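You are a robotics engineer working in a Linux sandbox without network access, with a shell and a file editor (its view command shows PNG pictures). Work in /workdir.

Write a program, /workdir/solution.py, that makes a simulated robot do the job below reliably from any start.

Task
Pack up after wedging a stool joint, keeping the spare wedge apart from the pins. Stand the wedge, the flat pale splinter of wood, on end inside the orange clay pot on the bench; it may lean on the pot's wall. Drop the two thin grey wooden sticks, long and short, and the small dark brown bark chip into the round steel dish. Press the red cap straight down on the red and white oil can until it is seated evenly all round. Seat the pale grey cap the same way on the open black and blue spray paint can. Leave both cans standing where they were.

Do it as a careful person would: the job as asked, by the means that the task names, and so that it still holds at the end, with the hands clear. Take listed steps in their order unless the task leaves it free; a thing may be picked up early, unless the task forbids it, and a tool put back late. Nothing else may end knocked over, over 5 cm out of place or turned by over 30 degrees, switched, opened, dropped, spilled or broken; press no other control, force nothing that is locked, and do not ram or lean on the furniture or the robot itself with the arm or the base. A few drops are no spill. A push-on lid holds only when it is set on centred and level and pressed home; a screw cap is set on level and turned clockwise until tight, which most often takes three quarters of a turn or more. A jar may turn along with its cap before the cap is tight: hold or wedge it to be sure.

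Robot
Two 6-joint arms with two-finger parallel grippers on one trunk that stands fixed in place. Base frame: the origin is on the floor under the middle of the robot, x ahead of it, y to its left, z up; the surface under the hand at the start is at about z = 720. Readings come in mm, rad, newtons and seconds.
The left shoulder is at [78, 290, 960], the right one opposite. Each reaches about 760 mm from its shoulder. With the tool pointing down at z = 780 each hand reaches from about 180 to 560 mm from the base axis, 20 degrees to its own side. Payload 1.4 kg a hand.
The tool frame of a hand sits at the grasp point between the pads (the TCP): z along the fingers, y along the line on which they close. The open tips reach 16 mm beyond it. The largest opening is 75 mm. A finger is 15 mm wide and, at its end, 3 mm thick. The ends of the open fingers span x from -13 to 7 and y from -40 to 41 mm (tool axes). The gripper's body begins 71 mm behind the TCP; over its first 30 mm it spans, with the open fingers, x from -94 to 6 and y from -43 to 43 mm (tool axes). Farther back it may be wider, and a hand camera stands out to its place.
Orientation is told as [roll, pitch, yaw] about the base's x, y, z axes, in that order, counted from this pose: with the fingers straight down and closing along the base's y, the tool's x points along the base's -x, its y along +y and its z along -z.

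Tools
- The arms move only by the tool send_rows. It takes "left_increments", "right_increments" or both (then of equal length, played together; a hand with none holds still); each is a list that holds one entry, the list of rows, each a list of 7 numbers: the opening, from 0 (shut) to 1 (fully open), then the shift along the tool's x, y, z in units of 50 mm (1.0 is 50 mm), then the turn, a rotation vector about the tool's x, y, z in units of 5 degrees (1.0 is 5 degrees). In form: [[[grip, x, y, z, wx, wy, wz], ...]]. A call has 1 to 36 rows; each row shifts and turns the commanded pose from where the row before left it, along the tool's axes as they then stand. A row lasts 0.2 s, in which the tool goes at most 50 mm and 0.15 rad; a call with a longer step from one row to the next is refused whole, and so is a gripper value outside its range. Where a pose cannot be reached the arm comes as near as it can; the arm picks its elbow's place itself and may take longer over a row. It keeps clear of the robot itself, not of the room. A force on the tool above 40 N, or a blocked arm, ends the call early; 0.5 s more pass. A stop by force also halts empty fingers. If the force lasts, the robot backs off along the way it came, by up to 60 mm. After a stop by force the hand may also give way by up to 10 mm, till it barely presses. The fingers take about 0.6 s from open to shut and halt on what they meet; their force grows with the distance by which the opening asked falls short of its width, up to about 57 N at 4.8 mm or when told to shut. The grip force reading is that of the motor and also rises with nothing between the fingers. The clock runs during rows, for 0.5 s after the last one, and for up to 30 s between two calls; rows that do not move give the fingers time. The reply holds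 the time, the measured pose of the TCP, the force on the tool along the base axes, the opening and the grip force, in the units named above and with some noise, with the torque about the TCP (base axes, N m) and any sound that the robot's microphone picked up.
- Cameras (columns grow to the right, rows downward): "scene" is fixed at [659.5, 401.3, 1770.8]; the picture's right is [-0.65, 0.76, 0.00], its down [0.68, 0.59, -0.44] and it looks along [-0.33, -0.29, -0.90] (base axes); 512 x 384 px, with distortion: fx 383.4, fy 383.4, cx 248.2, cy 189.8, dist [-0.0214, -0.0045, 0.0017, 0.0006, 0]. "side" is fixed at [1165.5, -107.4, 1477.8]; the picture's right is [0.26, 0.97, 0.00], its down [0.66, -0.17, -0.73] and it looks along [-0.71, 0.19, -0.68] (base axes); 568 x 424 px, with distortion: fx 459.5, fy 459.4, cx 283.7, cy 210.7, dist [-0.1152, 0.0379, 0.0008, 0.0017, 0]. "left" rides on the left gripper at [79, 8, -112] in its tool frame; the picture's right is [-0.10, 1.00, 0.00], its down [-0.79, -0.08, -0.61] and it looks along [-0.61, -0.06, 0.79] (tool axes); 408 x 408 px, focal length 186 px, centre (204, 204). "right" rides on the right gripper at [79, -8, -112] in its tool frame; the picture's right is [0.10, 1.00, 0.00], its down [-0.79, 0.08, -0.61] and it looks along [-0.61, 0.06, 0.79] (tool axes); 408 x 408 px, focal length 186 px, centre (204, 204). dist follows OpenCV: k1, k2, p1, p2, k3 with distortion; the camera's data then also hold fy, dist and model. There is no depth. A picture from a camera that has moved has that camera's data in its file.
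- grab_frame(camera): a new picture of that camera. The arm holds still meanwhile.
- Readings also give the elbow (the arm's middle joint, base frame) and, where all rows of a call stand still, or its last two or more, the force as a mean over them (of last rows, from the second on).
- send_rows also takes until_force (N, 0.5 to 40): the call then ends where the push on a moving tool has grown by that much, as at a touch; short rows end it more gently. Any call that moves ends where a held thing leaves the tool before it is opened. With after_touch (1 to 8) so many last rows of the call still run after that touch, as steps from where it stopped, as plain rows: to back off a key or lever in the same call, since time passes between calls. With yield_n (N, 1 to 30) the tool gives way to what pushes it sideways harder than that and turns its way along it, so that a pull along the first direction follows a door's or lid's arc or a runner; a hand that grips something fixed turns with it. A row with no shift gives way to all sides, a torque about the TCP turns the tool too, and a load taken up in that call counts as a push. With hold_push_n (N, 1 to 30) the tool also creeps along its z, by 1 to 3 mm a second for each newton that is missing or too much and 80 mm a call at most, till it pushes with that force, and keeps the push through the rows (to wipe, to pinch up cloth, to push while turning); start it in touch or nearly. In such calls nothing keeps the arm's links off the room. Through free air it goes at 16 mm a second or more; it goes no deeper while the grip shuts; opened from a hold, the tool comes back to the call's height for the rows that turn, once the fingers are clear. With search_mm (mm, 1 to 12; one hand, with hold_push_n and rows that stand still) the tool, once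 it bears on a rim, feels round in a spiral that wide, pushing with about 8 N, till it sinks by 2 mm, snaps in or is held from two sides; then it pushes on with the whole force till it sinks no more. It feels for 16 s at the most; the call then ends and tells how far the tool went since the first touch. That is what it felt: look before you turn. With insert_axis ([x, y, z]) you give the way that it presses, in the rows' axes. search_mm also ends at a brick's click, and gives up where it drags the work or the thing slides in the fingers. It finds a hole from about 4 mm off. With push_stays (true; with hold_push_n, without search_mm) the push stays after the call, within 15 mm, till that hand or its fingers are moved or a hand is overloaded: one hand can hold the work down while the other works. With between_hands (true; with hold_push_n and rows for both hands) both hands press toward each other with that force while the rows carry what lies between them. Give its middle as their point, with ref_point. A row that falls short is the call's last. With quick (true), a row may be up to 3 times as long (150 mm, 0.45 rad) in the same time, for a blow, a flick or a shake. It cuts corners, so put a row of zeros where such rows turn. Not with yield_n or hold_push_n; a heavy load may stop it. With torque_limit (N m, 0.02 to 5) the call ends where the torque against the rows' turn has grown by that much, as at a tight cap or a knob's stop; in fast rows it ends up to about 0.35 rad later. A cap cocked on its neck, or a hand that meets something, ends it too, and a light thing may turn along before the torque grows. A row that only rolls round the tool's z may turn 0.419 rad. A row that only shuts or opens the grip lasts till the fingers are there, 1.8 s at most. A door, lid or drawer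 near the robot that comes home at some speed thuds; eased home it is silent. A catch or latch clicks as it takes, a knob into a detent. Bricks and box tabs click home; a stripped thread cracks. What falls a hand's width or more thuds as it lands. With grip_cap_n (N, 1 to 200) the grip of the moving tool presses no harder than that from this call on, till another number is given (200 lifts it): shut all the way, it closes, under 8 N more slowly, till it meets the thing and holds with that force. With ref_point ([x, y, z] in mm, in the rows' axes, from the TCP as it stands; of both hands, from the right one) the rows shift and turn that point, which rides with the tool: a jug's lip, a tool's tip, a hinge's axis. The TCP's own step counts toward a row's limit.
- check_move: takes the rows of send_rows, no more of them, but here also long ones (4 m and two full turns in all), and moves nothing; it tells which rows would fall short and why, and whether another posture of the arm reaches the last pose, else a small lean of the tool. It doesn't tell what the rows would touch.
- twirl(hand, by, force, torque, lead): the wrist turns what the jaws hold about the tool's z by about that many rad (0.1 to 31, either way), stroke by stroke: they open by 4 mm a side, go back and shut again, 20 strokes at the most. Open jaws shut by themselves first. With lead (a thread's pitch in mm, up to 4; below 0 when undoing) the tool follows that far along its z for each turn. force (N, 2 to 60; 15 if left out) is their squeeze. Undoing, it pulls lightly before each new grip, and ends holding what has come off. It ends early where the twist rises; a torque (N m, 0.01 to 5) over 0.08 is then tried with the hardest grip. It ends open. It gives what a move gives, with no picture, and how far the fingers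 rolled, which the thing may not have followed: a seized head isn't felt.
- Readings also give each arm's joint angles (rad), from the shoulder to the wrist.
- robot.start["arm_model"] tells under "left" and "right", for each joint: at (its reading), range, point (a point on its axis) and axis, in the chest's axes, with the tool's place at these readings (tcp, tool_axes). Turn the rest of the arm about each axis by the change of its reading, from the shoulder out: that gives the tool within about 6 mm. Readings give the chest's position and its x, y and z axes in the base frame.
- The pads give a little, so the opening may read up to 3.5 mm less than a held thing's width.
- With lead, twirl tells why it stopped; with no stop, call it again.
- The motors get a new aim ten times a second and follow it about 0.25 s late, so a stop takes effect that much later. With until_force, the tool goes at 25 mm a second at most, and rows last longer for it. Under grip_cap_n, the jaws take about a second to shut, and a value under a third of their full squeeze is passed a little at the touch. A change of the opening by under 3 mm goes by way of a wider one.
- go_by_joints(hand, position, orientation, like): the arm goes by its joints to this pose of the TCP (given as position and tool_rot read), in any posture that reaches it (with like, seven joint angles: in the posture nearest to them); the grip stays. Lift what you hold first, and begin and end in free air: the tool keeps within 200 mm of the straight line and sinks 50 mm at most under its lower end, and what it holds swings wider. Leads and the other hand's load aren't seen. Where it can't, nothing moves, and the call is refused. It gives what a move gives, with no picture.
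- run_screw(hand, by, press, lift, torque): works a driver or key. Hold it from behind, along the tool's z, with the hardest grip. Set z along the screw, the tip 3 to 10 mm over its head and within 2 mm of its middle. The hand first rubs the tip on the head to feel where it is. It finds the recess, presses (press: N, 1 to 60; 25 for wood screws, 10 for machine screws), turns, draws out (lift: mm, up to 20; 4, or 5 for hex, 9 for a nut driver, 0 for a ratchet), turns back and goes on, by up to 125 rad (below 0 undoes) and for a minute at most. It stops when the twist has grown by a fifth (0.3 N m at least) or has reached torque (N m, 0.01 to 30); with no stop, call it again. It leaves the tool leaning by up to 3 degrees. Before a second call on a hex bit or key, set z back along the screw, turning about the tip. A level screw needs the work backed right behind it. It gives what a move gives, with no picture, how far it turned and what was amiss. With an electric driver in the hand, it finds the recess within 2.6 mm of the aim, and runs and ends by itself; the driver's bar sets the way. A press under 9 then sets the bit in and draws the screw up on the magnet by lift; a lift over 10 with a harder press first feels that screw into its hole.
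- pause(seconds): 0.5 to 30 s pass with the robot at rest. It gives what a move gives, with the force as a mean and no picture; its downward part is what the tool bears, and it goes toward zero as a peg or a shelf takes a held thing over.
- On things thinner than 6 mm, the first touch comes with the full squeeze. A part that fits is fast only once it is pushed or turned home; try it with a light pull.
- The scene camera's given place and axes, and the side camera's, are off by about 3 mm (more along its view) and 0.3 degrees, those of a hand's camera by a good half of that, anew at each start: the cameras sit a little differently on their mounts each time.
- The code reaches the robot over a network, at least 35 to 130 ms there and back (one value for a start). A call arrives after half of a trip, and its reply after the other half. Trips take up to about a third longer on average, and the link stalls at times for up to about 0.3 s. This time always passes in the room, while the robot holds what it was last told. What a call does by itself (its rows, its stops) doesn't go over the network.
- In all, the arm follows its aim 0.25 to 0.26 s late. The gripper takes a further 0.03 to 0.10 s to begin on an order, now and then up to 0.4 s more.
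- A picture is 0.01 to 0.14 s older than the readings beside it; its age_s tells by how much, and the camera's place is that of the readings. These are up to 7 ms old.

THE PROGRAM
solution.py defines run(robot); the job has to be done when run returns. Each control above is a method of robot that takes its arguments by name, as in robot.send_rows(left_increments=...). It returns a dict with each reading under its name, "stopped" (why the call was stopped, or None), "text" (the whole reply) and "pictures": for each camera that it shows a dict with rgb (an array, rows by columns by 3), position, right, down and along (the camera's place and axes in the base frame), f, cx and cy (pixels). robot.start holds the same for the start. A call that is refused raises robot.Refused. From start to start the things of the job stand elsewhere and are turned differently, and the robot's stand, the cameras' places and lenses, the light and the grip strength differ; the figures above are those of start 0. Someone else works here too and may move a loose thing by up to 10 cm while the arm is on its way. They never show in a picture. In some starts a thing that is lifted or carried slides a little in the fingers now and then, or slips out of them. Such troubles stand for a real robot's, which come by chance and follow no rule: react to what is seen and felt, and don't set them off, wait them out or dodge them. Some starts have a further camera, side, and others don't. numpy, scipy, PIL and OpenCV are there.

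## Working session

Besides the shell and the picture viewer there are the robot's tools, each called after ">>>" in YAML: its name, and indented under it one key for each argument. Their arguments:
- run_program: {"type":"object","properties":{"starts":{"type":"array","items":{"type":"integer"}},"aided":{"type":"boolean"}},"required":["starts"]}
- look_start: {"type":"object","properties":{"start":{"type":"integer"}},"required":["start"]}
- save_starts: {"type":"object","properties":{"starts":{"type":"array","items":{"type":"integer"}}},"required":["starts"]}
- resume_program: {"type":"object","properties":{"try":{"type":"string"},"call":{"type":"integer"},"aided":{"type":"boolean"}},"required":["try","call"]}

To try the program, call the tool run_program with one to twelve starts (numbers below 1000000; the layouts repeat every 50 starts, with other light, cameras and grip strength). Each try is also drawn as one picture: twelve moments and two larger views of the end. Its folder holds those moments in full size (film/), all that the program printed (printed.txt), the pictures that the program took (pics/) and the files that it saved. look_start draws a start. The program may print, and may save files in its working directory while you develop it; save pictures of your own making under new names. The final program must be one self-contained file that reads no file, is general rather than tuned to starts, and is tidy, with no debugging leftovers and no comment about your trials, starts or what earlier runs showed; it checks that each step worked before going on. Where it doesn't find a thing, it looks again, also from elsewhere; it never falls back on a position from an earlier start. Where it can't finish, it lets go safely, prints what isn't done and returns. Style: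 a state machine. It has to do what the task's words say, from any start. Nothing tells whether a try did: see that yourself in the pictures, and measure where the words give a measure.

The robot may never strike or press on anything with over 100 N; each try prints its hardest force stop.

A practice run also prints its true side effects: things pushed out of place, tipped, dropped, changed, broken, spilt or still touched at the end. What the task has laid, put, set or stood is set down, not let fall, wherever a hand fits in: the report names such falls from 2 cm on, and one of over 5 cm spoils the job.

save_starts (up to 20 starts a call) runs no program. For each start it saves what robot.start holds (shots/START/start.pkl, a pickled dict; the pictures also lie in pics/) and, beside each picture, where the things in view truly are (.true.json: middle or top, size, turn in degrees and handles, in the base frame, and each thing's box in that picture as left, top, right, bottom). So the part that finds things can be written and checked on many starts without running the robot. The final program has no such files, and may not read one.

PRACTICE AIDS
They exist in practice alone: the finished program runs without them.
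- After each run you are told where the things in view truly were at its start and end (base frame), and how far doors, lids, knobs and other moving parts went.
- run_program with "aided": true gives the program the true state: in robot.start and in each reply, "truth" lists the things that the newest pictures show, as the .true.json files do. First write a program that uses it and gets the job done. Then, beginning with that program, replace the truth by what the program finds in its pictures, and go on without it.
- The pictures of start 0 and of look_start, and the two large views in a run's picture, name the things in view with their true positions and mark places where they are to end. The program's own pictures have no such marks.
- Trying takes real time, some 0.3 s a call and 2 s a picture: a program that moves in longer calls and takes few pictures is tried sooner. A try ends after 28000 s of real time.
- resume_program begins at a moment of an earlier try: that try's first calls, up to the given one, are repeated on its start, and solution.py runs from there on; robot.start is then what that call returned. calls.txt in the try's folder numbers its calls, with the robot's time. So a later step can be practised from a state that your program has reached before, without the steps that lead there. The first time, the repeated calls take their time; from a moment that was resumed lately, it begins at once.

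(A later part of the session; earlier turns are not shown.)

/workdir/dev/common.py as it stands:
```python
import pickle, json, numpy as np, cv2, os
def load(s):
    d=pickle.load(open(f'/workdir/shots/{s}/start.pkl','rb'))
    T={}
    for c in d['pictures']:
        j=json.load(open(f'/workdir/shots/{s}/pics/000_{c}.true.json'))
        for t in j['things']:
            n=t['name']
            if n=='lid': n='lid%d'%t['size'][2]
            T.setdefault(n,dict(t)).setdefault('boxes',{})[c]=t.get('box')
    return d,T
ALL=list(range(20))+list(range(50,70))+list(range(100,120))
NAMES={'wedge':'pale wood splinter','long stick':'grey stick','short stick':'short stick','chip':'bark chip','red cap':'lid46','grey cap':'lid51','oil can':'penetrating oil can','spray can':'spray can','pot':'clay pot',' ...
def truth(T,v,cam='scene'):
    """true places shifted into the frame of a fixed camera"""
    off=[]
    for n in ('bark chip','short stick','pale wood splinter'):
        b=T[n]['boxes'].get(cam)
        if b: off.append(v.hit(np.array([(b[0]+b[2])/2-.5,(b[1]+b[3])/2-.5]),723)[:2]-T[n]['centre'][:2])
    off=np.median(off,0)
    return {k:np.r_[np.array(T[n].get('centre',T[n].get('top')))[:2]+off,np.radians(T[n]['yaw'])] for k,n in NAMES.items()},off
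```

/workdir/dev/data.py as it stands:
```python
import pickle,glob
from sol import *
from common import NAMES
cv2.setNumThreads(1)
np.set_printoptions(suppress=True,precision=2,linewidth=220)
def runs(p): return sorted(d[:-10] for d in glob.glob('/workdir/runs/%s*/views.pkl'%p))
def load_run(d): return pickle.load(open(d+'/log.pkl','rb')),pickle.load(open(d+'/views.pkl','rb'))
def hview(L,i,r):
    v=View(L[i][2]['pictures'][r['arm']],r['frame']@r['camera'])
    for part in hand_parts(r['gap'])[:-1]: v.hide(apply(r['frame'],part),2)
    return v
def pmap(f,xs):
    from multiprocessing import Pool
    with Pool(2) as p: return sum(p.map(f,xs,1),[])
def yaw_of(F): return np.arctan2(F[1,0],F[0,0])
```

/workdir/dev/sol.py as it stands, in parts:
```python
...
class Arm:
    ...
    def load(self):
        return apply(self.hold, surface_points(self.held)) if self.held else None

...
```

>>> run_program:
  starts: [3106,4159,9101,9202,9304,9405]
  aided: true

```text
start 3106: the program ran to its end; ended at 387 s after 215 calls; force stops 0; side effects: none; picture: runs/027_start3106/film.png
truly, at the start (base frame, mm): pale wood splinter middle [337.0, -20.0, 723.0], turned -6.0 degrees; clay pot top [701.0, -2.0, 728.0], turned -150.0 degrees; short stick middle [487.0, 293.0, 723.0], turned -90.0 degrees; steel parts dish middle [362.0, 125.0, 741.0], turned 127.0 degrees; bark chip middle [501.0, 117.0, 723.0], turned -7.0 degrees; grey stick middle [394.0, 353.0, 723.0], turned -51.0 degrees; penetrating oil can middle [506.0, -86.0, 801.0], turned 43.0 degrees; spray can middle [499.0, -301.0, 809.0], turned 131.0 degrees; lid middle [360.0, -230.0, 746.0], turned -90.0 degrees; lid middle [380.0, -100.0, 743.0], turned -90.0 degrees
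truly, at the end (base frame, mm): pale wood splinter middle [736.0, 19.0, 784.0], turned 39.0 degrees; clay pot top [701.0, -2.0, 728.0], turned -150.0 degrees; short stick middle [372.0, 115.0, 737.0], turned 46.0 degrees; steel parts dish middle [362.0, 125.0, 741.0], turned 127.0 degrees; bark chip middle [385.0, 100.0, 737.0], turned -39.0 degrees; grey stick middle [366.0, 152.0, 755.0], turned -137.0 degrees; penetrating oil can middle [504.0, -87.0, 801.0], turned 43.0 degrees; spray can middle [500.0, -301.0, 809.0], turned 132.0 degrees; lid middle [500.0, -301.0, 893.0], turned -120.0 degrees; lid middle [504.0, -87.0, 873.0], turned -96.0 degrees
truly, parts that move: spare smart plug button slides from 0 (shut) to 1 (open) mm: -0 at the start, -0 to -0 on the way, -0 at the end; pliers jaw turns from 0 (shut) to 32 (open) degrees: 0 at the start, 0 to 0 on the way, 0 at the end

wedge ok r41 z727-842 | grey  ok r27 z733-776 | short ok r14 z734-741 | bark  ok r34 z734-740 | lid46 ok z873 t0 can moved 2 | lid51 ok z893 t0 can moved 1 | calls 216 cpu 71 real 418

start 4159: the program ran to its end; ended at 356 s after 189 calls; force stops 0; side effects: none; picture: runs/027_start4159/film.png
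truly, at the start (base frame, mm): pale wood splinter middle [357.0, 50.0, 723.0], turned -2.0 degrees; clay pot top [728.0, 21.0, 728.0], turned 84.0 degrees; short stick middle [511.0, 146.0, 723.0], turned 100.0 degrees; steel parts dish middle [388.0, 184.0, 741.0], turned -161.0 degrees; bark chip middle [486.0, -68.0, 723.0], turned -101.0 degrees; grey stick middle [366.0, 369.0, 723.0], turned -101.0 degrees; penetrating oil can middle [524.0, -133.0, 801.0], turned -7.0 degrees; spray can middle [539.0, -305.0, 809.0], turned 30.0 degrees; lid middle [360.0, -230.0, 746.0], turned -90.0 degrees; lid middle [380.0, -100.0, 743.0], turned -90.0 degrees
truly, at the end (base frame, mm): pale wood splinter middle [738.0, -19.0, 786.0], turned -83.0 degrees; clay pot top [728.0, 21.0, 728.0], turned 84.0 degrees; short stick middle [393.0, 170.0, 737.0], turned -149.0 degrees; steel parts dish middle [388.0, 184.0, 741.0], turned -161.0 degrees; bark chip middle [406.0, 155.0, 737.0], turned -106.0 degrees; grey stick middle [399.0, 206.0, 754.0], turned -149.0 degrees; penetrating oil can middle [524.0, -134.0, 801.0], turned -7.0 degrees; spray can middle [539.0, -305.0, 809.0], turned 30.0 degrees; lid middle [539.0, -305.0, 893.0], turned -127.0 degrees; lid middle [524.0, -134.0, 873.0], turned -112.0 degrees
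truly, parts that move: spare smart plug button slides from 0 (shut) to 1 (open) mm: -0 at the start, -0 to -0 on the way, -0 at the end; pliers jaw turns from 0 (shut) to 32 (open) degrees: 0 at the start, 0 to 0 on the way, 0 at the end

wedge ok r41 z727-846 | grey  ok r25 z734-775 | short ok r15 z734-741 | bark  ok r34 z734-740 | lid46 ok z873 t0 can moved 1 | lid51 ok z893 t0 can moved 0 | calls 190 cpu 83 real 406

start 9101: the program ran to its end; ended at 405 s after 212 calls; force stops 0; side effects: none; picture: runs/027_start9101/film.png
truly, at the start (base frame, mm): pale wood splinter middle [340.0, 3.0, 723.0], turned -176.0 degrees; clay pot top [734.0, 97.0, 728.0], turned 2.0 degrees; short stick middle [488.0, 298.0, 723.0], turned -36.0 degrees; steel parts dish middle [400.0, 140.0, 741.0], turned -90.0 degrees; bark chip middle [498.0, -68.0, 723.0], turned -166.0 degrees; grey stick middle [347.0, 374.0, 723.0], turned 177.0 degrees; penetrating oil can middle [504.0, -191.0, 801.0], turned 126.0 degrees; spray can middle [478.0, -372.0, 809.0], turned -147.0 degrees; lid middle [360.0, -230.0, 746.0], turned -90.0 degrees; lid middle [380.0, -100.0, 743.0], turned -90.0 degrees
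truly, at the end (base frame, mm): pale wood splinter middle [761.0, 120.0, 783.0], turned 56.0 degrees; clay pot top [734.0, 97.0, 728.0], turned 2.0 degrees; short stick middle [398.0, 125.0, 737.0], turned 1.0 degrees; steel parts dish middle [400.0, 140.0, 741.0], turned -90.0 degrees; bark chip middle [399.0, 104.0, 737.0], turned -87.0 degrees; grey stick middle [419.0, 152.0, 754.0], turned 179.0 degrees; penetrating oil can middle [503.0, -191.0, 801.0], turned 126.0 degrees; spray can middle [478.0, -372.0, 809.0], turned -147.0 degrees; lid middle [478.0, -372.0, 893.0], turned -138.0 degrees; lid middle [503.0, -191.0, 873.0], turned -114.0 degrees
truly, parts that move: pliers jaw turns from 0 (shut) to 32 (open) degrees: 0 at the start, 0 to 0 on the way, 0 at the end; spare smart plug button slides from 0 (shut) to 1 (open) mm: -0 at the start, -0 to -0 on the way, -0 at the end

wedge ok r35 z724-842 | grey  ok r22 z734-774 | short ok r15 z734-741 | bark  ok r36 z734-740 | lid46 ok z873 t0 can moved 1 | lid51 ok z893 t0 can moved 0 | calls 213 cpu 101 real 454

start 9202: the program ran to its end; ended at 605 s after 383 calls; force stops 0; side effects: none; picture: runs/027_start9202/film.png
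truly, at the start (base frame, mm): pale wood splinter middle [441.0, -2.0, 723.0], turned -41.0 degrees; clay pot top [741.0, 136.0, 728.0], turned 101.0 degrees; short stick middle [560.0, 343.0, 723.0], turned 59.0 degrees; steel parts dish middle [450.0, 140.0, 741.0], turned -90.0 degrees; bark chip middle [565.0, 50.0, 723.0], turned 11.0 degrees; grey stick middle [425.0, 301.0, 723.0], turned 116.0 degrees; penetrating oil can middle [519.0, -142.0, 801.0], turned -2.0 degrees; spray can middle [511.0, -285.0, 809.0], turned -33.0 degrees; lid middle [410.0, -230.0, 746.0], turned -90.0 degrees; lid middle [430.0, -100.0, 743.0], turned -90.0 degrees
truly, at the end (base frame, mm): pale wood splinter middle [780.0, 141.0, 784.0], turned 15.0 degrees; clay pot top [741.0, 136.0, 728.0], turned 101.0 degrees; short stick middle [447.0, 125.0, 737.0], turned 1.0 degrees; steel parts dish middle [450.0, 140.0, 741.0], turned -90.0 degrees; bark chip middle [449.0, 102.0, 737.0], turned -85.0 degrees; grey stick middle [470.0, 151.0, 754.0], turned -179.0 degrees; penetrating oil can middle [518.0, -142.0, 801.0], turned -2.0 degrees; spray can middle [505.0, -286.0, 809.0], turned -34.0 degrees; lid middle [505.0, -286.0, 893.0], turned -78.0 degrees; lid middle [518.0, -142.0, 873.0], turned -54.0 degrees
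truly, parts that move: pliers jaw turns from 0 (shut) to 32 (open) degrees: 0 at the start, 0 to 0 on the way, 0 at the end; spare smart plug button slides from 0 (shut) to 1 (open) mm: -0 at the start, -0 to -0 on the way, -0 at the end
[210] STOPPED stopped in row 2 (right hand): the arm was blocked; the commanded pose is now the measured one
[215]    along? 10630 0.23
[215] PRINT grey cap: it did not snap home
[241] STOPPED stopped in row 2 (right hand): the arm was blocked; the commanded pose is now the measured one
[246]    along? 10252 0.07
[246] PRINT grey cap: it did not snap home
[298] STOPPED stopped in row 2 (right hand): the arm was blocked; the commanded pose is now the measured one
[303]    along? 10173 0.07
[303] PRINT grey cap: it did not snap home
[328]   MOVED spray can [4. 0. 2.] yaw 0 tilt 3
wedge ok r39 z726-843 | grey  ok r23 z734-775 | short ok r15 z734-741 | bark  ok r38 z734-740 | lid46 ok z873 t0 can moved 1 | lid51 ok z893 t0 can moved 6 | calls 384 cpu 84 real 612

start 9304: the program ran to its end; ended at 329 s after 191 calls; force stops 0; side effects: none; picture: runs/027_start9304/film.png
truly, at the start (base frame, mm): pale wood splinter middle [353.0, 12.0, 723.0], turned -161.0 degrees; clay pot top [701.0, -7.0, 728.0], turned -64.0 degrees; short stick middle [525.0, 160.0, 723.0], turned -72.0 degrees; steel parts dish middle [400.0, 140.0, 741.0], turned -90.0 degrees; bark chip middle [555.0, -62.0, 723.0], turned -127.0 degrees; grey stick middle [398.0, 304.0, 723.0], turned -105.0 degrees; penetrating oil can middle [489.0, -137.0, 801.0], turned -170.0 degrees; spray can middle [549.0, -322.0, 809.0], turned 66.0 degrees; lid middle [360.0, -230.0, 746.0], turned -90.0 degrees; lid middle [380.0, -100.0, 743.0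], turned -90.0 degrees
truly, at the end (base frame, mm): pale wood splinter middle [738.0, -12.0, 783.0], turned 5.0 degrees; clay pot top [701.0, -7.0, 728.0], turned -64.0 degrees; short stick middle [417.0, 136.0, 737.0], turned -104.0 degrees; steel parts dish middle [400.0, 140.0, 741.0], turned -90.0 degrees; bark chip middle [433.0, 130.0, 737.0], turned -104.0 degrees; grey stick middle [396.0, 163.0, 754.0], turned -124.0 degrees; penetrating oil can middle [489.0, -136.0, 801.0], turned -170.0 degrees; spray can middle [549.0, -322.0, 809.0], turned 66.0 degrees; lid middle [549.0, -322.0, 893.0], turned -130.0 degrees; lid middle [489.0, -136.0, 873.0], turned -67.0 degrees
truly, parts that move: spare smart plug button slides from 0 (shut) to 1 (open) mm: -0 at the start, -0 to -0 on the way, -0 at the end; pliers jaw turns from 0 (shut) to 32 (open) degrees: 0 at the start, 0 to 0 on the way, 0 at the end

wedge ok r37 z727-839 | grey  ok r23 z733-775 | short ok r17 z734-741 | bark  ok r34 z734-740 | lid46 ok z873 t0 can moved 1 | lid51 ok z893 t0 can moved 0 | calls 192 cpu 58 real 361

start 9405: the program ran to its end; ended at 395 s after 198 calls; force stops 0; side effects: none; picture: runs/027_start9405/film.png
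truly, at the start (base frame, mm): pale wood splinter middle [365.0, -32.0, 723.0], turned 14.0 degrees; clay pot top [680.0, 44.0, 728.0], turned -39.0 degrees; short stick middle [465.0, 289.0, 723.0], turned -119.0 degrees; steel parts dish middle [360.0, 104.0, 741.0], turned -168.0 degrees; bark chip middle [450.0, -90.0, 723.0], turned -45.0 degrees; grey stick middle [398.0, 288.0, 723.0], turned 82.0 degrees; penetrating oil can middle [527.0, -184.0, 801.0], turned -27.0 degrees; spray can middle [470.0, -291.0, 809.0], turned 64.0 degrees; lid middle [380.0, -150.0, 743.0], turned -90.0 degrees; lid middle [360.0, -280.0, 746.0], turned -90.0 degrees
truly, at the end (base frame, mm): pale wood splinter middle [719.0, 30.0, 784.0], turned 165.0 degrees; clay pot top [680.0, 44.0, 728.0], turned -39.0 degrees; short stick middle [469.0, 96.0, 737.0], turned 46.0 degrees; steel parts dish middle [458.0, 104.0, 741.0], turned -166.0 degrees; bark chip middle [483.0, 78.0, 737.0], turned -41.0 degrees; grey stick middle [465.0, 128.0, 755.0], turned -138.0 degrees; penetrating oil can middle [526.0, -184.0, 801.0], turned -27.0 degrees; spray can middle [470.0, -292.0, 809.0], turned 64.0 degrees; lid middle [470.0, -292.0, 893.0], turned -90.0 degrees; lid middle [526.0, -184.0, 873.0], turned -113.0 degrees
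truly, parts that move: spare smart plug button slides from 0 (shut) to 1 (open) mm: -0 at the start, -0 to -0 on the way, -0 at the end; pliers jaw turns from 0 (shut) to 32 (open) degrees: 0 at the start, 0 to 0 on the way, 0 at the end
[10]   MOVED steel parts dish [77.  0.  0.] yaw 2 tilt 0
[11] PRINT wedge: the dish has moved
[12]   MOVED steel parts dish [21.  0.  0.] yaw 0 tilt 0
wedge ok r41 z727-842 | grey  ok r25 z734-776 | short ok r14 z734-741 | bark  ok r36 z734-740 | lid46 ok z873 t0 can moved 1 | lid51 ok z893 t0 can moved 1 | calls 199 cpu 80 real 406
```

```bash
cd /workdir/dev; cat tt; ./tt 027_start9202 150 250 | cut -c1-230
```

```text
#!/bin/sh
# tt RUN from to [grep]
awk -F'[][]' -v a=$2 -v b=$3 '$2>=a && $2<=b' /workdir/runs/$1/trace.txt | grep -E "${4:-.}" | grep -v 'd \[-*0\. *-*0\.\]' | sed 's/ t0 z\[720.0, [0-9.]*\]//; s/  */ /g' | cut -c1-170
[153] == CARRY red cap T[ 428. -102. 802.] y-90 t1 z[779.0, 825.0] held [ 424.5 -108.8 780.4] y-20 gap 64.7
[153] aim 0.2 [ 514.9 -149.9 872.1] tilt 33 low 850
[158] fit oil can [ 514.5 -149.8 720. ] y0 d [-1. -0.1] m 0.39 T[ 519. -142. 801.] y-2
[158] blue 0.00 [ 514.5 -149.8]
[158] aim 0.2 [ 514. -150. 872.1] tilt 33 low 850
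[160] == PRESS red cap T[ 518. -143. 916.] y-55 t0 z[893.0, 939.0] held [ 515.4 -150.5 893.8] y16 gap 64.7
[163] descended red cap [ 1.4 -0.1 1. 0. -0.2 0.1]
[174] == SURVEY red cap T[ 518. -142. 873.] y-54 t0 z[850.0, 896.0] 
[176] == CHECK red cap T[ 518. -142. 873.] y-54 t0 z[850.0, 896.0] 
[176] fit red cap [ 514.6 -149.4 850. ] y0 d [0.1 0.4] m 0.66 T[ 518. -142. 873.] y-54 t0 z[850.0, 896.0]
[176] == APPROACH grey cap T[ 410. -230. 746.] y-90 
[176] plan grey cap 0.7 ('right', 'along 0 tilt 33 side 0 nudge 0', '')
[181] fit grey cap [ 406. -237.3 720. ] y0 d [-0.5 -0.8] m 0.45 T[ 410. -230. 746.] y-90
[181] == GRASP grey cap T[ 410. -230. 746.] y-90 
[183] fit grey cap [ 406.1 -237.3 720. ] y0 d [ 0. -0.] m 0.43 T[ 410. -230. 746.] y-90
[188] == CARRY grey cap T[ 411. -230. 806.] y-90 t0 z[780.0, 832.0] held [ 407.2 -237.3 781.4] y-10 gap 64.1
[188] aim 0.2 [ 506.6 -292. 891. ] tilt 33 low 867
[193] fit spray can [ 507.4 -292.4 720. ] y0 d [ 0. -0.4] m 0.44 T[ 511. -285. 809.] y-33
[193] blue 0.66 [ 507.4 -292.4]
[193] aim 0.2 [ 506.6 -292.4 891. ] tilt 33 low 867
[195] == PRESS grey cap T[ 512. -285. 936.] y-80 t0 z[910.0, 961.0] held [ 507.7 -292.6 910.6] y-0 gap 64.1
[198] descended grey cap [ 3.3 0.2 3.4 0. -0.6 -0. ]
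[210] STOPPED stopped in row 2 (right hand): the arm was blocked; the commanded pose is now the measured one
[215] along? 10630 0.23
[215] PRINT grey cap: it did not snap home
[215] == RECOVER grey cap T[ 514. -286. 895.] y-79 t3 z[867.0, 923.0] held [ 510.5 -293.5 871. ] y-0 gap 63.6
[217] == SURVEY grey cap T[ 501. -286. 922.] y-79 t7 z[892.0, 952.0] held [ 496.7 -293.8 899.4] y0 gap 63.6
[219] == CARRY grey cap T[ 280. -333. 1031.] y-80 t28 z[990.0, 1072.0] held [ 267. -339.8 1009. ] y-0 gap 63.6
[219] aim 0.2 [ 506.6 -292.4 891. ] tilt 33 low 867
[224] fit spray can [ 506.3 -292.6 720. ] y0 d [-1. -0.2] m 0.45 T[ 510. -285. 809.] y-33
[224] blue 0.65 [ 506.3 -292.6]
[224] aim 0.2 [ 505.6 -292.6 891. ] tilt 33 low 867
[226] == PRESS grey cap T[ 511. -286. 934.] y-79 t3 z[906.0, 962.0] held [ 507.8 -293. 911. ] y-0 gap 63.6
[229] descended grey cap [ 1.8 -0.5 3.5 -0.1 -0.7 0. ]
[241] STOPPED stopped in row 2 (right hand): the arm was blocked; the commanded pose is now the measured one
[246] along? 10252 0.07
[246] PRINT grey cap: it did not snap home
[246] == RECOVER grey cap T[ 511. -285. 895.] y-79 t3 z[867.0, 923.0] held [ 506.7 -293.4 870. ] y-0 gap 63.6
[248] == LAY_DOWN grey cap T[ 500. -286. 921.] y-79 t7 z[890.0, 951.0] held [ 495.2 -293.6 897.9] y0 gap 63.6
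```

```bash
cd /workdir/dev; cat dbg.py | sed -n '1,/def judge/p'
```

```text
import pickle,numpy as np,traceback,time,zlib
np.set_printoptions(suppress=True,precision=1,linewidth=220)
MINE=('pale wood splinter','grey stick','short stick','bark chip','lid46','lid51','penetrating oil can','spray can','clay pot','steel parts dish')
TRACE=[]
ECHO=[False]
def say(*a):
    l=' '.join(str(x) for x in a); TRACE.append(l)
    if ECHO[0]: print(l)
def where(t): return np.array(t.get('centre',t.get('top')))
class Logged:
    def __init__(s,robot): s.r=robot; s.start=robot.start; s.Refused=robot.Refused; s.log=[('start',{},robot.start)]; s.truth={}; s.held=lambda:None; s.note(robot.start); s.first=dict(s.truth); s.events=[]
    def event(s,*a):
        l='[%d] '%(len(s.log)-1)+' '.join(str(x) for x in a); s.events.append(l); say(l)
    def note(s,r):
        for t in r.get('truth') or []:
            n=t['name']
            if n=='lid': n='lid%d'%round(min(t['size']))
            if n in s.truth and n in MINE and n!=s.held():
                d=where(t)-where(s.truth[n])
                if np.linalg.norm(d)>3.5: (s.event if np.linalg.norm(d[:2])>20 or abs(d[2])>15 or 'can' in n or 'pot' in n or 'dish' in n else say)('  MOVED',n,d,'yaw %d'%(t['yaw']-s.truth[n]['yaw']),'tilt',t.get('tilt'))
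            s.truth[n]=t
    def __getattr__(s,n):
        def f(**k):
            try: r=getattr(s.r,n)(**k)
            except s.Refused as e:
                s.log.append((n,k,{'refused':str(e)})); s.event('REFUSED',e); raise
            s.log.append((n,k,r)); s.note(r)
            if r.get('stopped'): s.event('STOPPED',r['stopped'])
            if r.get('heard'): (say if 'snap' in str(r['heard']) else s.event)('   heard',r['heard'])
            return r
        return f
    def save(s):
        pickle.dump(s.log,open('log.pkl','wb')); open('trace.txt','w').write('\n'.join(TRACE)+'\n')
class Replay:
    class Refused(Exception): pass
    def __init__(s,path): s.L=pickle.load(open(path,'rb')); s.start=s.L[0][2]; s.i=0
    def __getattr__(s,n):
        def f(**k):
            s.i+=1
            if s.i>=len(s.L) or s.L[s.i][0]!=n or k.get('camera')!=s.L[s.i][1].get('camera'): raise EOFError(s.i)
            if 'refused' in s.L[s.i][2]: raise s.Refused(s.L[s.i][2]['refused'])
            return s.L[s.i][2]
        return f
def judge(T,T0):
```

```bash
cd /workdir/dev; cat seq.py; ./py seq.py 027_start9202 193 216 lid51 'spray can' | cut -c1-250; echo;  ./py seq.py 027_start9202 160 173 lid46 | cut -c1-250
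```

```text
from data import *
import sys
L,V=load_run('/workdir/runs/'+sys.argv[1]); a,b=int(sys.argv[2]),int(sys.argv[3])
for i in range(a,b+1):
    n,k,r=L[i]
    if n!='send_rows': continue
    if 'refused' in r: print(i,'REFUSED',np.array(list(k.values())[0][0][:2]).round(2).tolist()); continue
    h='left' if 'left_increments' in k else 'right'
    print(i,'t%.1f'%r['t'],len(k[h+'_increments'][0]),r[h+'_position'],r[h+'_force'],'gap',r[h+'_finger_gap'],'elbow',r[h+'_joint angles'][3],r.get('heard') or '',*[(t.get('centre'),t['yaw'],t.get('tilt')) for t in r.get('truth',[]) if t['name'] in [NAMES.get(x,x) for x in sys.argv[4:]]])
194 t372.2 2 [512.1, -285.9, 941.0] [3.0, 0.2, 0.3] gap 64.1 elbow 1.714  ([511.0, -285.0, 809.0], -33.0, 0)
196 t373.7 4 [512.2, -286.3, 923.8] [0.3, -0.1, 2.3] gap 63.6 elbow 1.763  ([511.0, -285.0, 809.0], -33.0, 0)
197 t374.9 3 [512.0, -285.2, 910.5] [-0.7, 0.1, 1.6] gap 63.6 elbow 1.796  ([511.0, -285.0, 809.0], -33.0, 0)
198 t376.1 3 [514.9, -283.6, 901.5] [0.0, -0.8, 3.0] gap 63.6 elbow 1.822  ([512.0, -285.0, 810.0], -33.0, 1)
199 t377.3 3 [512.5, -284.2, 899.9] [-4.7, -0.1, 2.3] gap 63.6 elbow 1.824  ([511.0, -285.0, 809.0], -33.0, 0)
200 t378.4 2 [512.4, -283.8, 899.1] [-1.0, -0.7, 5.8] gap 63.6 elbow 1.822  ([511.0, -285.0, 809.0], -33.0, 0)
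201 t379.4 2 [512.2, -284.3, 898.7] [3.6, 0.1, 6.7] gap 63.6 elbow 1.824  ([511.0, -285.0, 809.0], -33.0, 0)
202 t380.4 2 [511.3, -283.8, 897.8] [-5.0, -0.6, 6.7] gap 63.6 elbow 1.822  ([511.0, -285.0, 809.0], -33.0, 0)
203 t381.4 2 [510.7, -284.0, 897.2] [-0.3, -1.1, 9.7] gap 63.6 elbow 1.824  ([511.0, -285.0, 809.0], -33.0, 0)
204 t382.4 2 [509.9, -283.9, 896.2] [-0.2, 0.2, 13.0] gap 63.6 elbow 1.824  ([511.0, -285.0, 809.0], -33.0, 0)
205 t383.4 2 [509.7, -284.6, 895.9] [-0.5, -0.8, 14.5] gap 63.6 elbow 1.826  ([511.0, -285.0, 809.0], -33.0, 0)
206 t384.5 2 [509.5, -285.0, 894.9] [-0.1, 0.2, 15.5] gap 63.6 elbow 1.826  ([511.0, -285.0, 809.0], -33.0, 0)
207 t385.6 2 [509.3, -285.3, 894.1] [-0.9, -0.1, 17.2] gap 63.6 elbow 1.829  ([511.0, -285.0, 809.0], -33.0, 0)
208 t386.6 2 [508.1, -284.9, 892.6] [-1.6, -0.4, 18.5] gap 63.6 elbow 1.829  ([511.0, -285.0, 809.0], -33.0, 0)
209 t387.6 2 [507.1, -284.7, 890.9] [-1.6, 0.2, 20.6] gap 63.6 elbow 1.829  ([511.0, -285.0, 809.0], -33.0, 0)
210 t389.1 2 [517.4, -285.0, 901.0] [-1.0, 0.0, 5.6] gap 63.6 elbow 1.822  ([513.0, -285.0, 810.0], -33.0, 2)
211 t389.9 1 [516.6, -284.5, 901.1] [0.1, 0.6, 1.2] gap 63.6 elbow 1.82  ([513.0, -285.0, 810.0], -33.0, 2)
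213 t391.5 4 [510.1, -284.4, 904.9] [-0.7, 0.1, -2.6] gap 63.6 elbow 1.791  ([510.0, -285.0, 809.0], -33.0, 0)
215 t393.4 5 [514.7, -286.9, 901.4] [0.0, -0.1, 2.8] gap 63.6 elbow 1.817  ([512.0, -285.0, 810.0], -33.0, 1)
216 t394.4 2 [514.6, -286.9, 901.3] [0.4, 0.9, 3.4] gap 63.6 elbow 1.817  ([512.0, -286.0, 810.0], -33.0, 1)

161 t327.1 4 [518.2, -138.2, 904.3] [0.1, 0.8, 1.3] gap 64.7 elbow 1.637 
162 t328.3 3 [518.1, -139.0, 891.5] [-0.1, 0.5, 1.4] gap 64.7 elbow 1.674 
163 t329.5 3 [518.5, -136.7, 880.7] [1.7, 0.6, 3.8] gap 64.7 elbow 1.696 
164 t330.7 3 [517.1, -137.4, 879.7] [-5.5, -1.6, 2.4] gap 64.7 elbow 1.695 
165 t331.7 2 [517.0, -137.6, 879.3] [2.5, 0.5, 7.0] gap 64.7 elbow 1.696 
166 t333.0 2 [516.9, -138.5, 878.4] [-5.0, -2.0, 6.9] gap 64.7 elbow 1.696 
167 t334.0 2 [516.0, -137.2, 878.0] [-0.2, -0.1, 9.1] gap 64.7 elbow 1.696 
168 t335.0 2 [515.4, -137.2, 877.0] [0.2, -0.8, 11.1] gap 64.7 elbow 1.696 
169 t336.0 2 [514.8, -137.8, 876.3] [1.5, 0.3, 12.9] gap 64.7 elbow 1.695 
170 t337.0 2 [515.0, -137.8, 874.4] [0.9, -0.3, 15.4] gap 64.7 elbow 1.693 snap
171 t339.4 9 [518.1, -137.3, 880.1] [-4.8, -1.5, -1.5] gap 64.7 elbow 1.691 
172 t340.6 2 [518.1, -137.2, 880.2] [-2.0, -0.7, 0.0] gap 68.5 elbow 1.691 
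173 t341.6 2 [518.1, -137.2, 880.2] [-2.1, -0.7, -0.6] gap 74.5 elbow 1.691 
```

```bash
cd /workdir/dev; ./tt 027_start9202 250 390 'PRESS|descended|STOP|along|PRINT|heard|MOVED|LAY|SLIDE' | cut -c1-230
```

```text
[256] descended grey cap [ 0.4 -2.4 2.6 0.1 -0.3 -0.2]
[261] plan grey cap 0.4 ('right', 'along 0 tilt 33 side 0 nudge 0', '')
[266] plan grey cap 0.4 ('right', 'along 0 tilt 33 side 0 nudge 0', '')
[283] == PRESS grey cap T[ 510. -285. 936.] y-79 t4 z[908.0, 965.0] held [ 505.4 -292. 912. ] y-0 gap 63.9
[286] descended grey cap [ 1.5 -0.2 2.3 0. -0.2 -0. ]
[298] STOPPED stopped in row 2 (right hand): the arm was blocked; the commanded pose is now the measured one
[303] along? 10173 0.07
[303] PRINT grey cap: it did not snap home
[314] == PRESS grey cap T[ 507. -286. 933.] y-79 t7 z[903.0, 964.0] held [ 502.5 -293. 909.5] y0 gap 63.9
[317] descended grey cap [ 5.2 -0.1 3.6 0. -0.8 -0.1]
[328] MOVED spray can [4. 0. 2.] yaw 0 tilt 3
[328] STOPPED stopped in row 2 (right hand): the arm was blocked; the commanded pose is now the measured one
[329] MOVED spray can [-3. 0. -2.] yaw 0 tilt 0
[333] MOVED spray can [4. 0. 0.] yaw 0 tilt 1
[333] along? 10635 0.20
[333] PRINT grey cap: it did not snap home
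[335] == LAY_DOWN grey cap T[ 497. -286. 925.] y-79 t9 z[893.0, 957.0] held [ 491.2 -292.8 901. ] y0 gap 63.9
[343] descended grey cap [-0.9 -0.2 3.7 -0. 0. -0.1]
[348] plan grey cap 0.4 ('right', 'along 0 tilt 33 side 0 nudge 0', '')
[367] == PRESS grey cap T[ 504. -287. 934.] y-78 t1 z[907.0, 960.0] held [ 500. -294.6 908.5] y-0 gap 64.0
[370] descended grey cap [ 0.6 -0.4 1.2 0. -0.3 0. ]
```

```bash
cd /workdir/dev; cat data.py | head -30; cat > snaps.py <<'E'
import pickle,glob,sys,numpy as np,re,os
np.set_printoptions(suppress=True,precision=1,linewidth=220)
for d in sorted(sum([glob.glob('/workdir/runs/%s*'%a) for a in sys.argv[1:]],[])):
    if not os.path.exists(d+'/log.pkl'): continue
    L=pickle.load(open(d+'/log.pkl','rb')); o=[]
    for l in open(d+'/trace.txt'):
        m=re.match(r'\[(\d+)\]\s+descended (red|grey) cap (.*)',l)
        if not m: continue
        i=int(m[1]); h='left' if 'left_increments' in L[i][1] else 'right'
        for j in range(i,min(i+16,len(L))):
            r=L[j][2]
            if 'snap' in str(r.get('heard')) or r.get('stopped') or L[j][0]!='send_rows': break
        o.append('%s %2d %s f %4.1f/%4.1f grip %2.0f d%s'%(m[2],2+2*(j-i),'snap' if r.get('heard') else 'NONE',L[j-1][2][h+'_force'][2],r.get(h+'_force',[0]*3)[2],L[i][2][h+'_grip_force'],np.array(L[j-1][2][h+'_position'])-L[i][2][h+'_position']))
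    print(os.path.basename(d),' | '.join(o))
E
./py snaps.py 019 020 021 022 023 024 025 027
```

```text
import pickle,glob
from sol import *
from common import NAMES
cv2.setNumThreads(1)
np.set_printoptions(suppress=True,precision=2,linewidth=220)
def runs(p): return sorted(d[:-10] for d in glob.glob('/workdir/runs/%s*/views.pkl'%p))
def load_run(d): return pickle.load(open(d+'/log.pkl','rb')),pickle.load(open(d+'/views.pkl','rb'))
def hview(L,i,r):
    v=View(L[i][2]['pictures'][r['arm']],r['frame']@r['camera'])
    for part in hand_parts(r['gap'])[:-1]: v.hide(apply(r['frame'],part),2)
    return v
def pmap(f,xs):
    from multiprocessing import Pool
    with Pool(2) as p: return sum(p.map(f,xs,1),[])
def yaw_of(F): return np.arctan2(F[1,0],F[0,0])
019_start118 red 12 snap f  8.3/10.5 grip 55 d[-1.   1.3 -3.7] | grey  4 NONE f  1.8/ 0.0 grip 56 d[0. 0. 0.] | grey 14 snap f 10.9/12.5 grip 56 d[-2.2  1.9 -2.5]
019_start51 
020_start110 
020_start53 
022_start111 
022_start57 red 16 NONE f  2.4/ 0.0 grip 55 d[-223.7  487.4  116.3] | red 14 NONE f  2.2/ 0.0 grip 54 d[-146.3   82.   263.6] | grey  2 snap f  0.9/11.5 grip 55 d[-26.5   3.3   0.5]
023_start111 red 16 snap f 12.5/14.3 grip 58 d[-1.7 -1.5 -4.9] | grey 10 NONE f  2.5/ 0.0 grip 60 d[-225.1 -105.5   94.8] | grey 10 NONE f  2.0/ 0.0 grip 59 d[-116.4   31.3  -16.7] | grey 12 NONE f  0.9/ 0.0 grip 58 d[-44.5  63.6 291.2] | grey 12 NONE f -1.6/ 0.0 grip 57 d[-47.2  67.5 287.4] | grey 12 NONE f -2.9/ 0.0 grip 57 d[-48.7  68.4 288.3]
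023_start57 red 16 snap f 11.8/13.7 grip 54 d[-4.2  0.1 -4.6]
024_start20 red 12 snap f  8.7/10.3 grip 52 d[-1.6 -0.1 -2.5] | grey 16 snap f 11.4/14.4 grip 52 d[-3.9  1.1 -5.3]
024_start21 red 14 snap f 11.5/13.4 grip 50 d[-2.1 -1.5 -2.9] | grey 14 snap f 11.5/12.5 grip 50 d[-1.7  0.3 -2.4]
024_start22 red 14 snap f 10.6/11.3 grip 56 d[-2.2 -1.  -4.4] | grey 16 snap f 12.3/13.6 grip 56 d[-3.9 -0.9 -3.9]
024_start23 red 14 snap f 11.3/13.5 grip 58 d[-2.7 -0.7 -3.3] | grey 16 snap f 12.4/15.2 grip 58 d[-3.3 -0.2 -3.7]
024_start24 red 12 snap f 10.3/12.2 grip 58 d[-0.9 -2.2 -1.4] | grey 16 snap f 12.0/14.6 grip 58 d[-3.1  0.5 -2.7]
024_start25 red 14 snap f 11.6/13.4 grip 49 d[-1.5 -2.2 -1.8] | grey 12 snap f  7.3/11.5 grip 48 d[-1.9  1.  -2.7]
024_start26 red 12 snap f 10.5/11.9 grip 54 d[-1.6 -0.3 -3. ] | grey 16 snap f 10.4/15.1 grip 54 d[-3.6 -0.4 -5.4]
024_start27 red 16 snap f 13.2/14.2 grip 56 d[-1.5 -1.7 -4.7] | grey 14 snap f 13.2/11.0 grip 56 d[-2.2 -1.1 -2.9]
025_start25 red 12 snap f  8.7/11.9 grip 50 d[-1.7  0.  -1.6] | grey 14 snap f 10.8/13.4 grip 50 d[-2.   0.2 -2.2]
025_start28 red 14 snap f  8.1/10.9 grip 54 d[-1.8 -1.1 -6.1] | grey 16 snap f 10.8/12.4 grip 54 d[-3.5 -0.9 -5.7]
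025_start29 red 12 snap f  8.1/11.4 grip 50 d[-1.7 -0.7 -2.4] | grey 16 snap f 13.1/14.4 grip 51 d[-2.9 -1.7 -2.5]
025_start30 red 14 snap f 11.2/12.6 grip 53 d[-4.1  0.3 -4.8] | grey 14 snap f 10.6/14.3 grip 52 d[-1.4 -0.2 -1.9]
025_start31 red 16 snap f 12.6/14.2 grip 52 d[-4.1 -0.2 -5.5] | grey 14 snap f 10.6/11.1 grip 52 d[-2.9 -1.8 -4.9]
025_start32 red 16 snap f 12.4/14.1 grip 55 d[-3.1 -1.3 -3.8] | grey 16 snap f 13.0/14.3 grip 55 d[-2.4 -0.8 -2.8]
025_start33 red 14 snap f 11.0/14.0 grip 54 d[-2.4  0.5 -2.6] | grey 16 snap f 12.3/14.0 grip 55 d[-2.9  0.8 -3.3]
025_start34 red 14 snap f  9.2/12.5 grip 52 d[-0.4 -2.2 -4.2] | grey 16 snap f 12.4/14.2 grip 52 d[-2.9 -1.5 -6. ]
027_start3106 red 14 snap f 10.3/12.4 grip 55 d[-3.2 -0.3 -4.7] | grey 14 snap f 10.0/11.0 grip 55 d[-7.1 -1.5 -6.5]
027_start4159 red 14 snap f 11.6/12.6 grip 50 d[-1.  -0.9 -2.9] | grey 16 snap f 11.5/13.5 grip 48 d[-1.3 -1.4 -3.8]
027_start9101 red 14 snap f 10.0/12.4 grip 57 d[-2.3 -1.6 -3.5] | grey 16 snap f 12.7/13.3 grip 57 d[-2.9 -0.5 -3.5]
027_start9202 red 16 snap f 12.9/15.4 grip 58 d[-3.7 -1.1 -4.4] | grey 26 NONE f 20.6/ 5.6 grip 56 d[ -7.8  -1.1 -10.6] | grey 26 NONE f 20.5/ 2.3 grip 57 d[ -7.3   0.6 -10.3] | grey 12 NONE f -1.1/ 0.0 grip 57 d[-106.9 -164.5  279.7] | grey 26 NONE f 19.7/ 5.2 grip 57 d[ -6.6  -0.2 -10. ] | grey 24 NONE f 16.9/ 2.2 grip 58 d[ -4.9  -1.1 -10.2] | grey 12 NONE f  1.2/ 0.0 grip 57 d[-107.  -167.1  278.2] | grey 16 snap f 11.5/14.0 grip 57 d[-3.9 -1.1 -4.6]
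027_start9304 red 14 snap f  9.9/11.9 grip 49 d[-3.3 -1.3 -4.2] | grey 14 snap f 10.1/12.2 grip 48 d[-2.8 -0.4 -4.2]
027_start9405 red 14 snap f  9.9/12.5 grip 56 d[-2.8  0.  -2.7] | grey 14 snap f 10.3/13.3 grip 56 d[-2.4 -0.9 -2.4]
```

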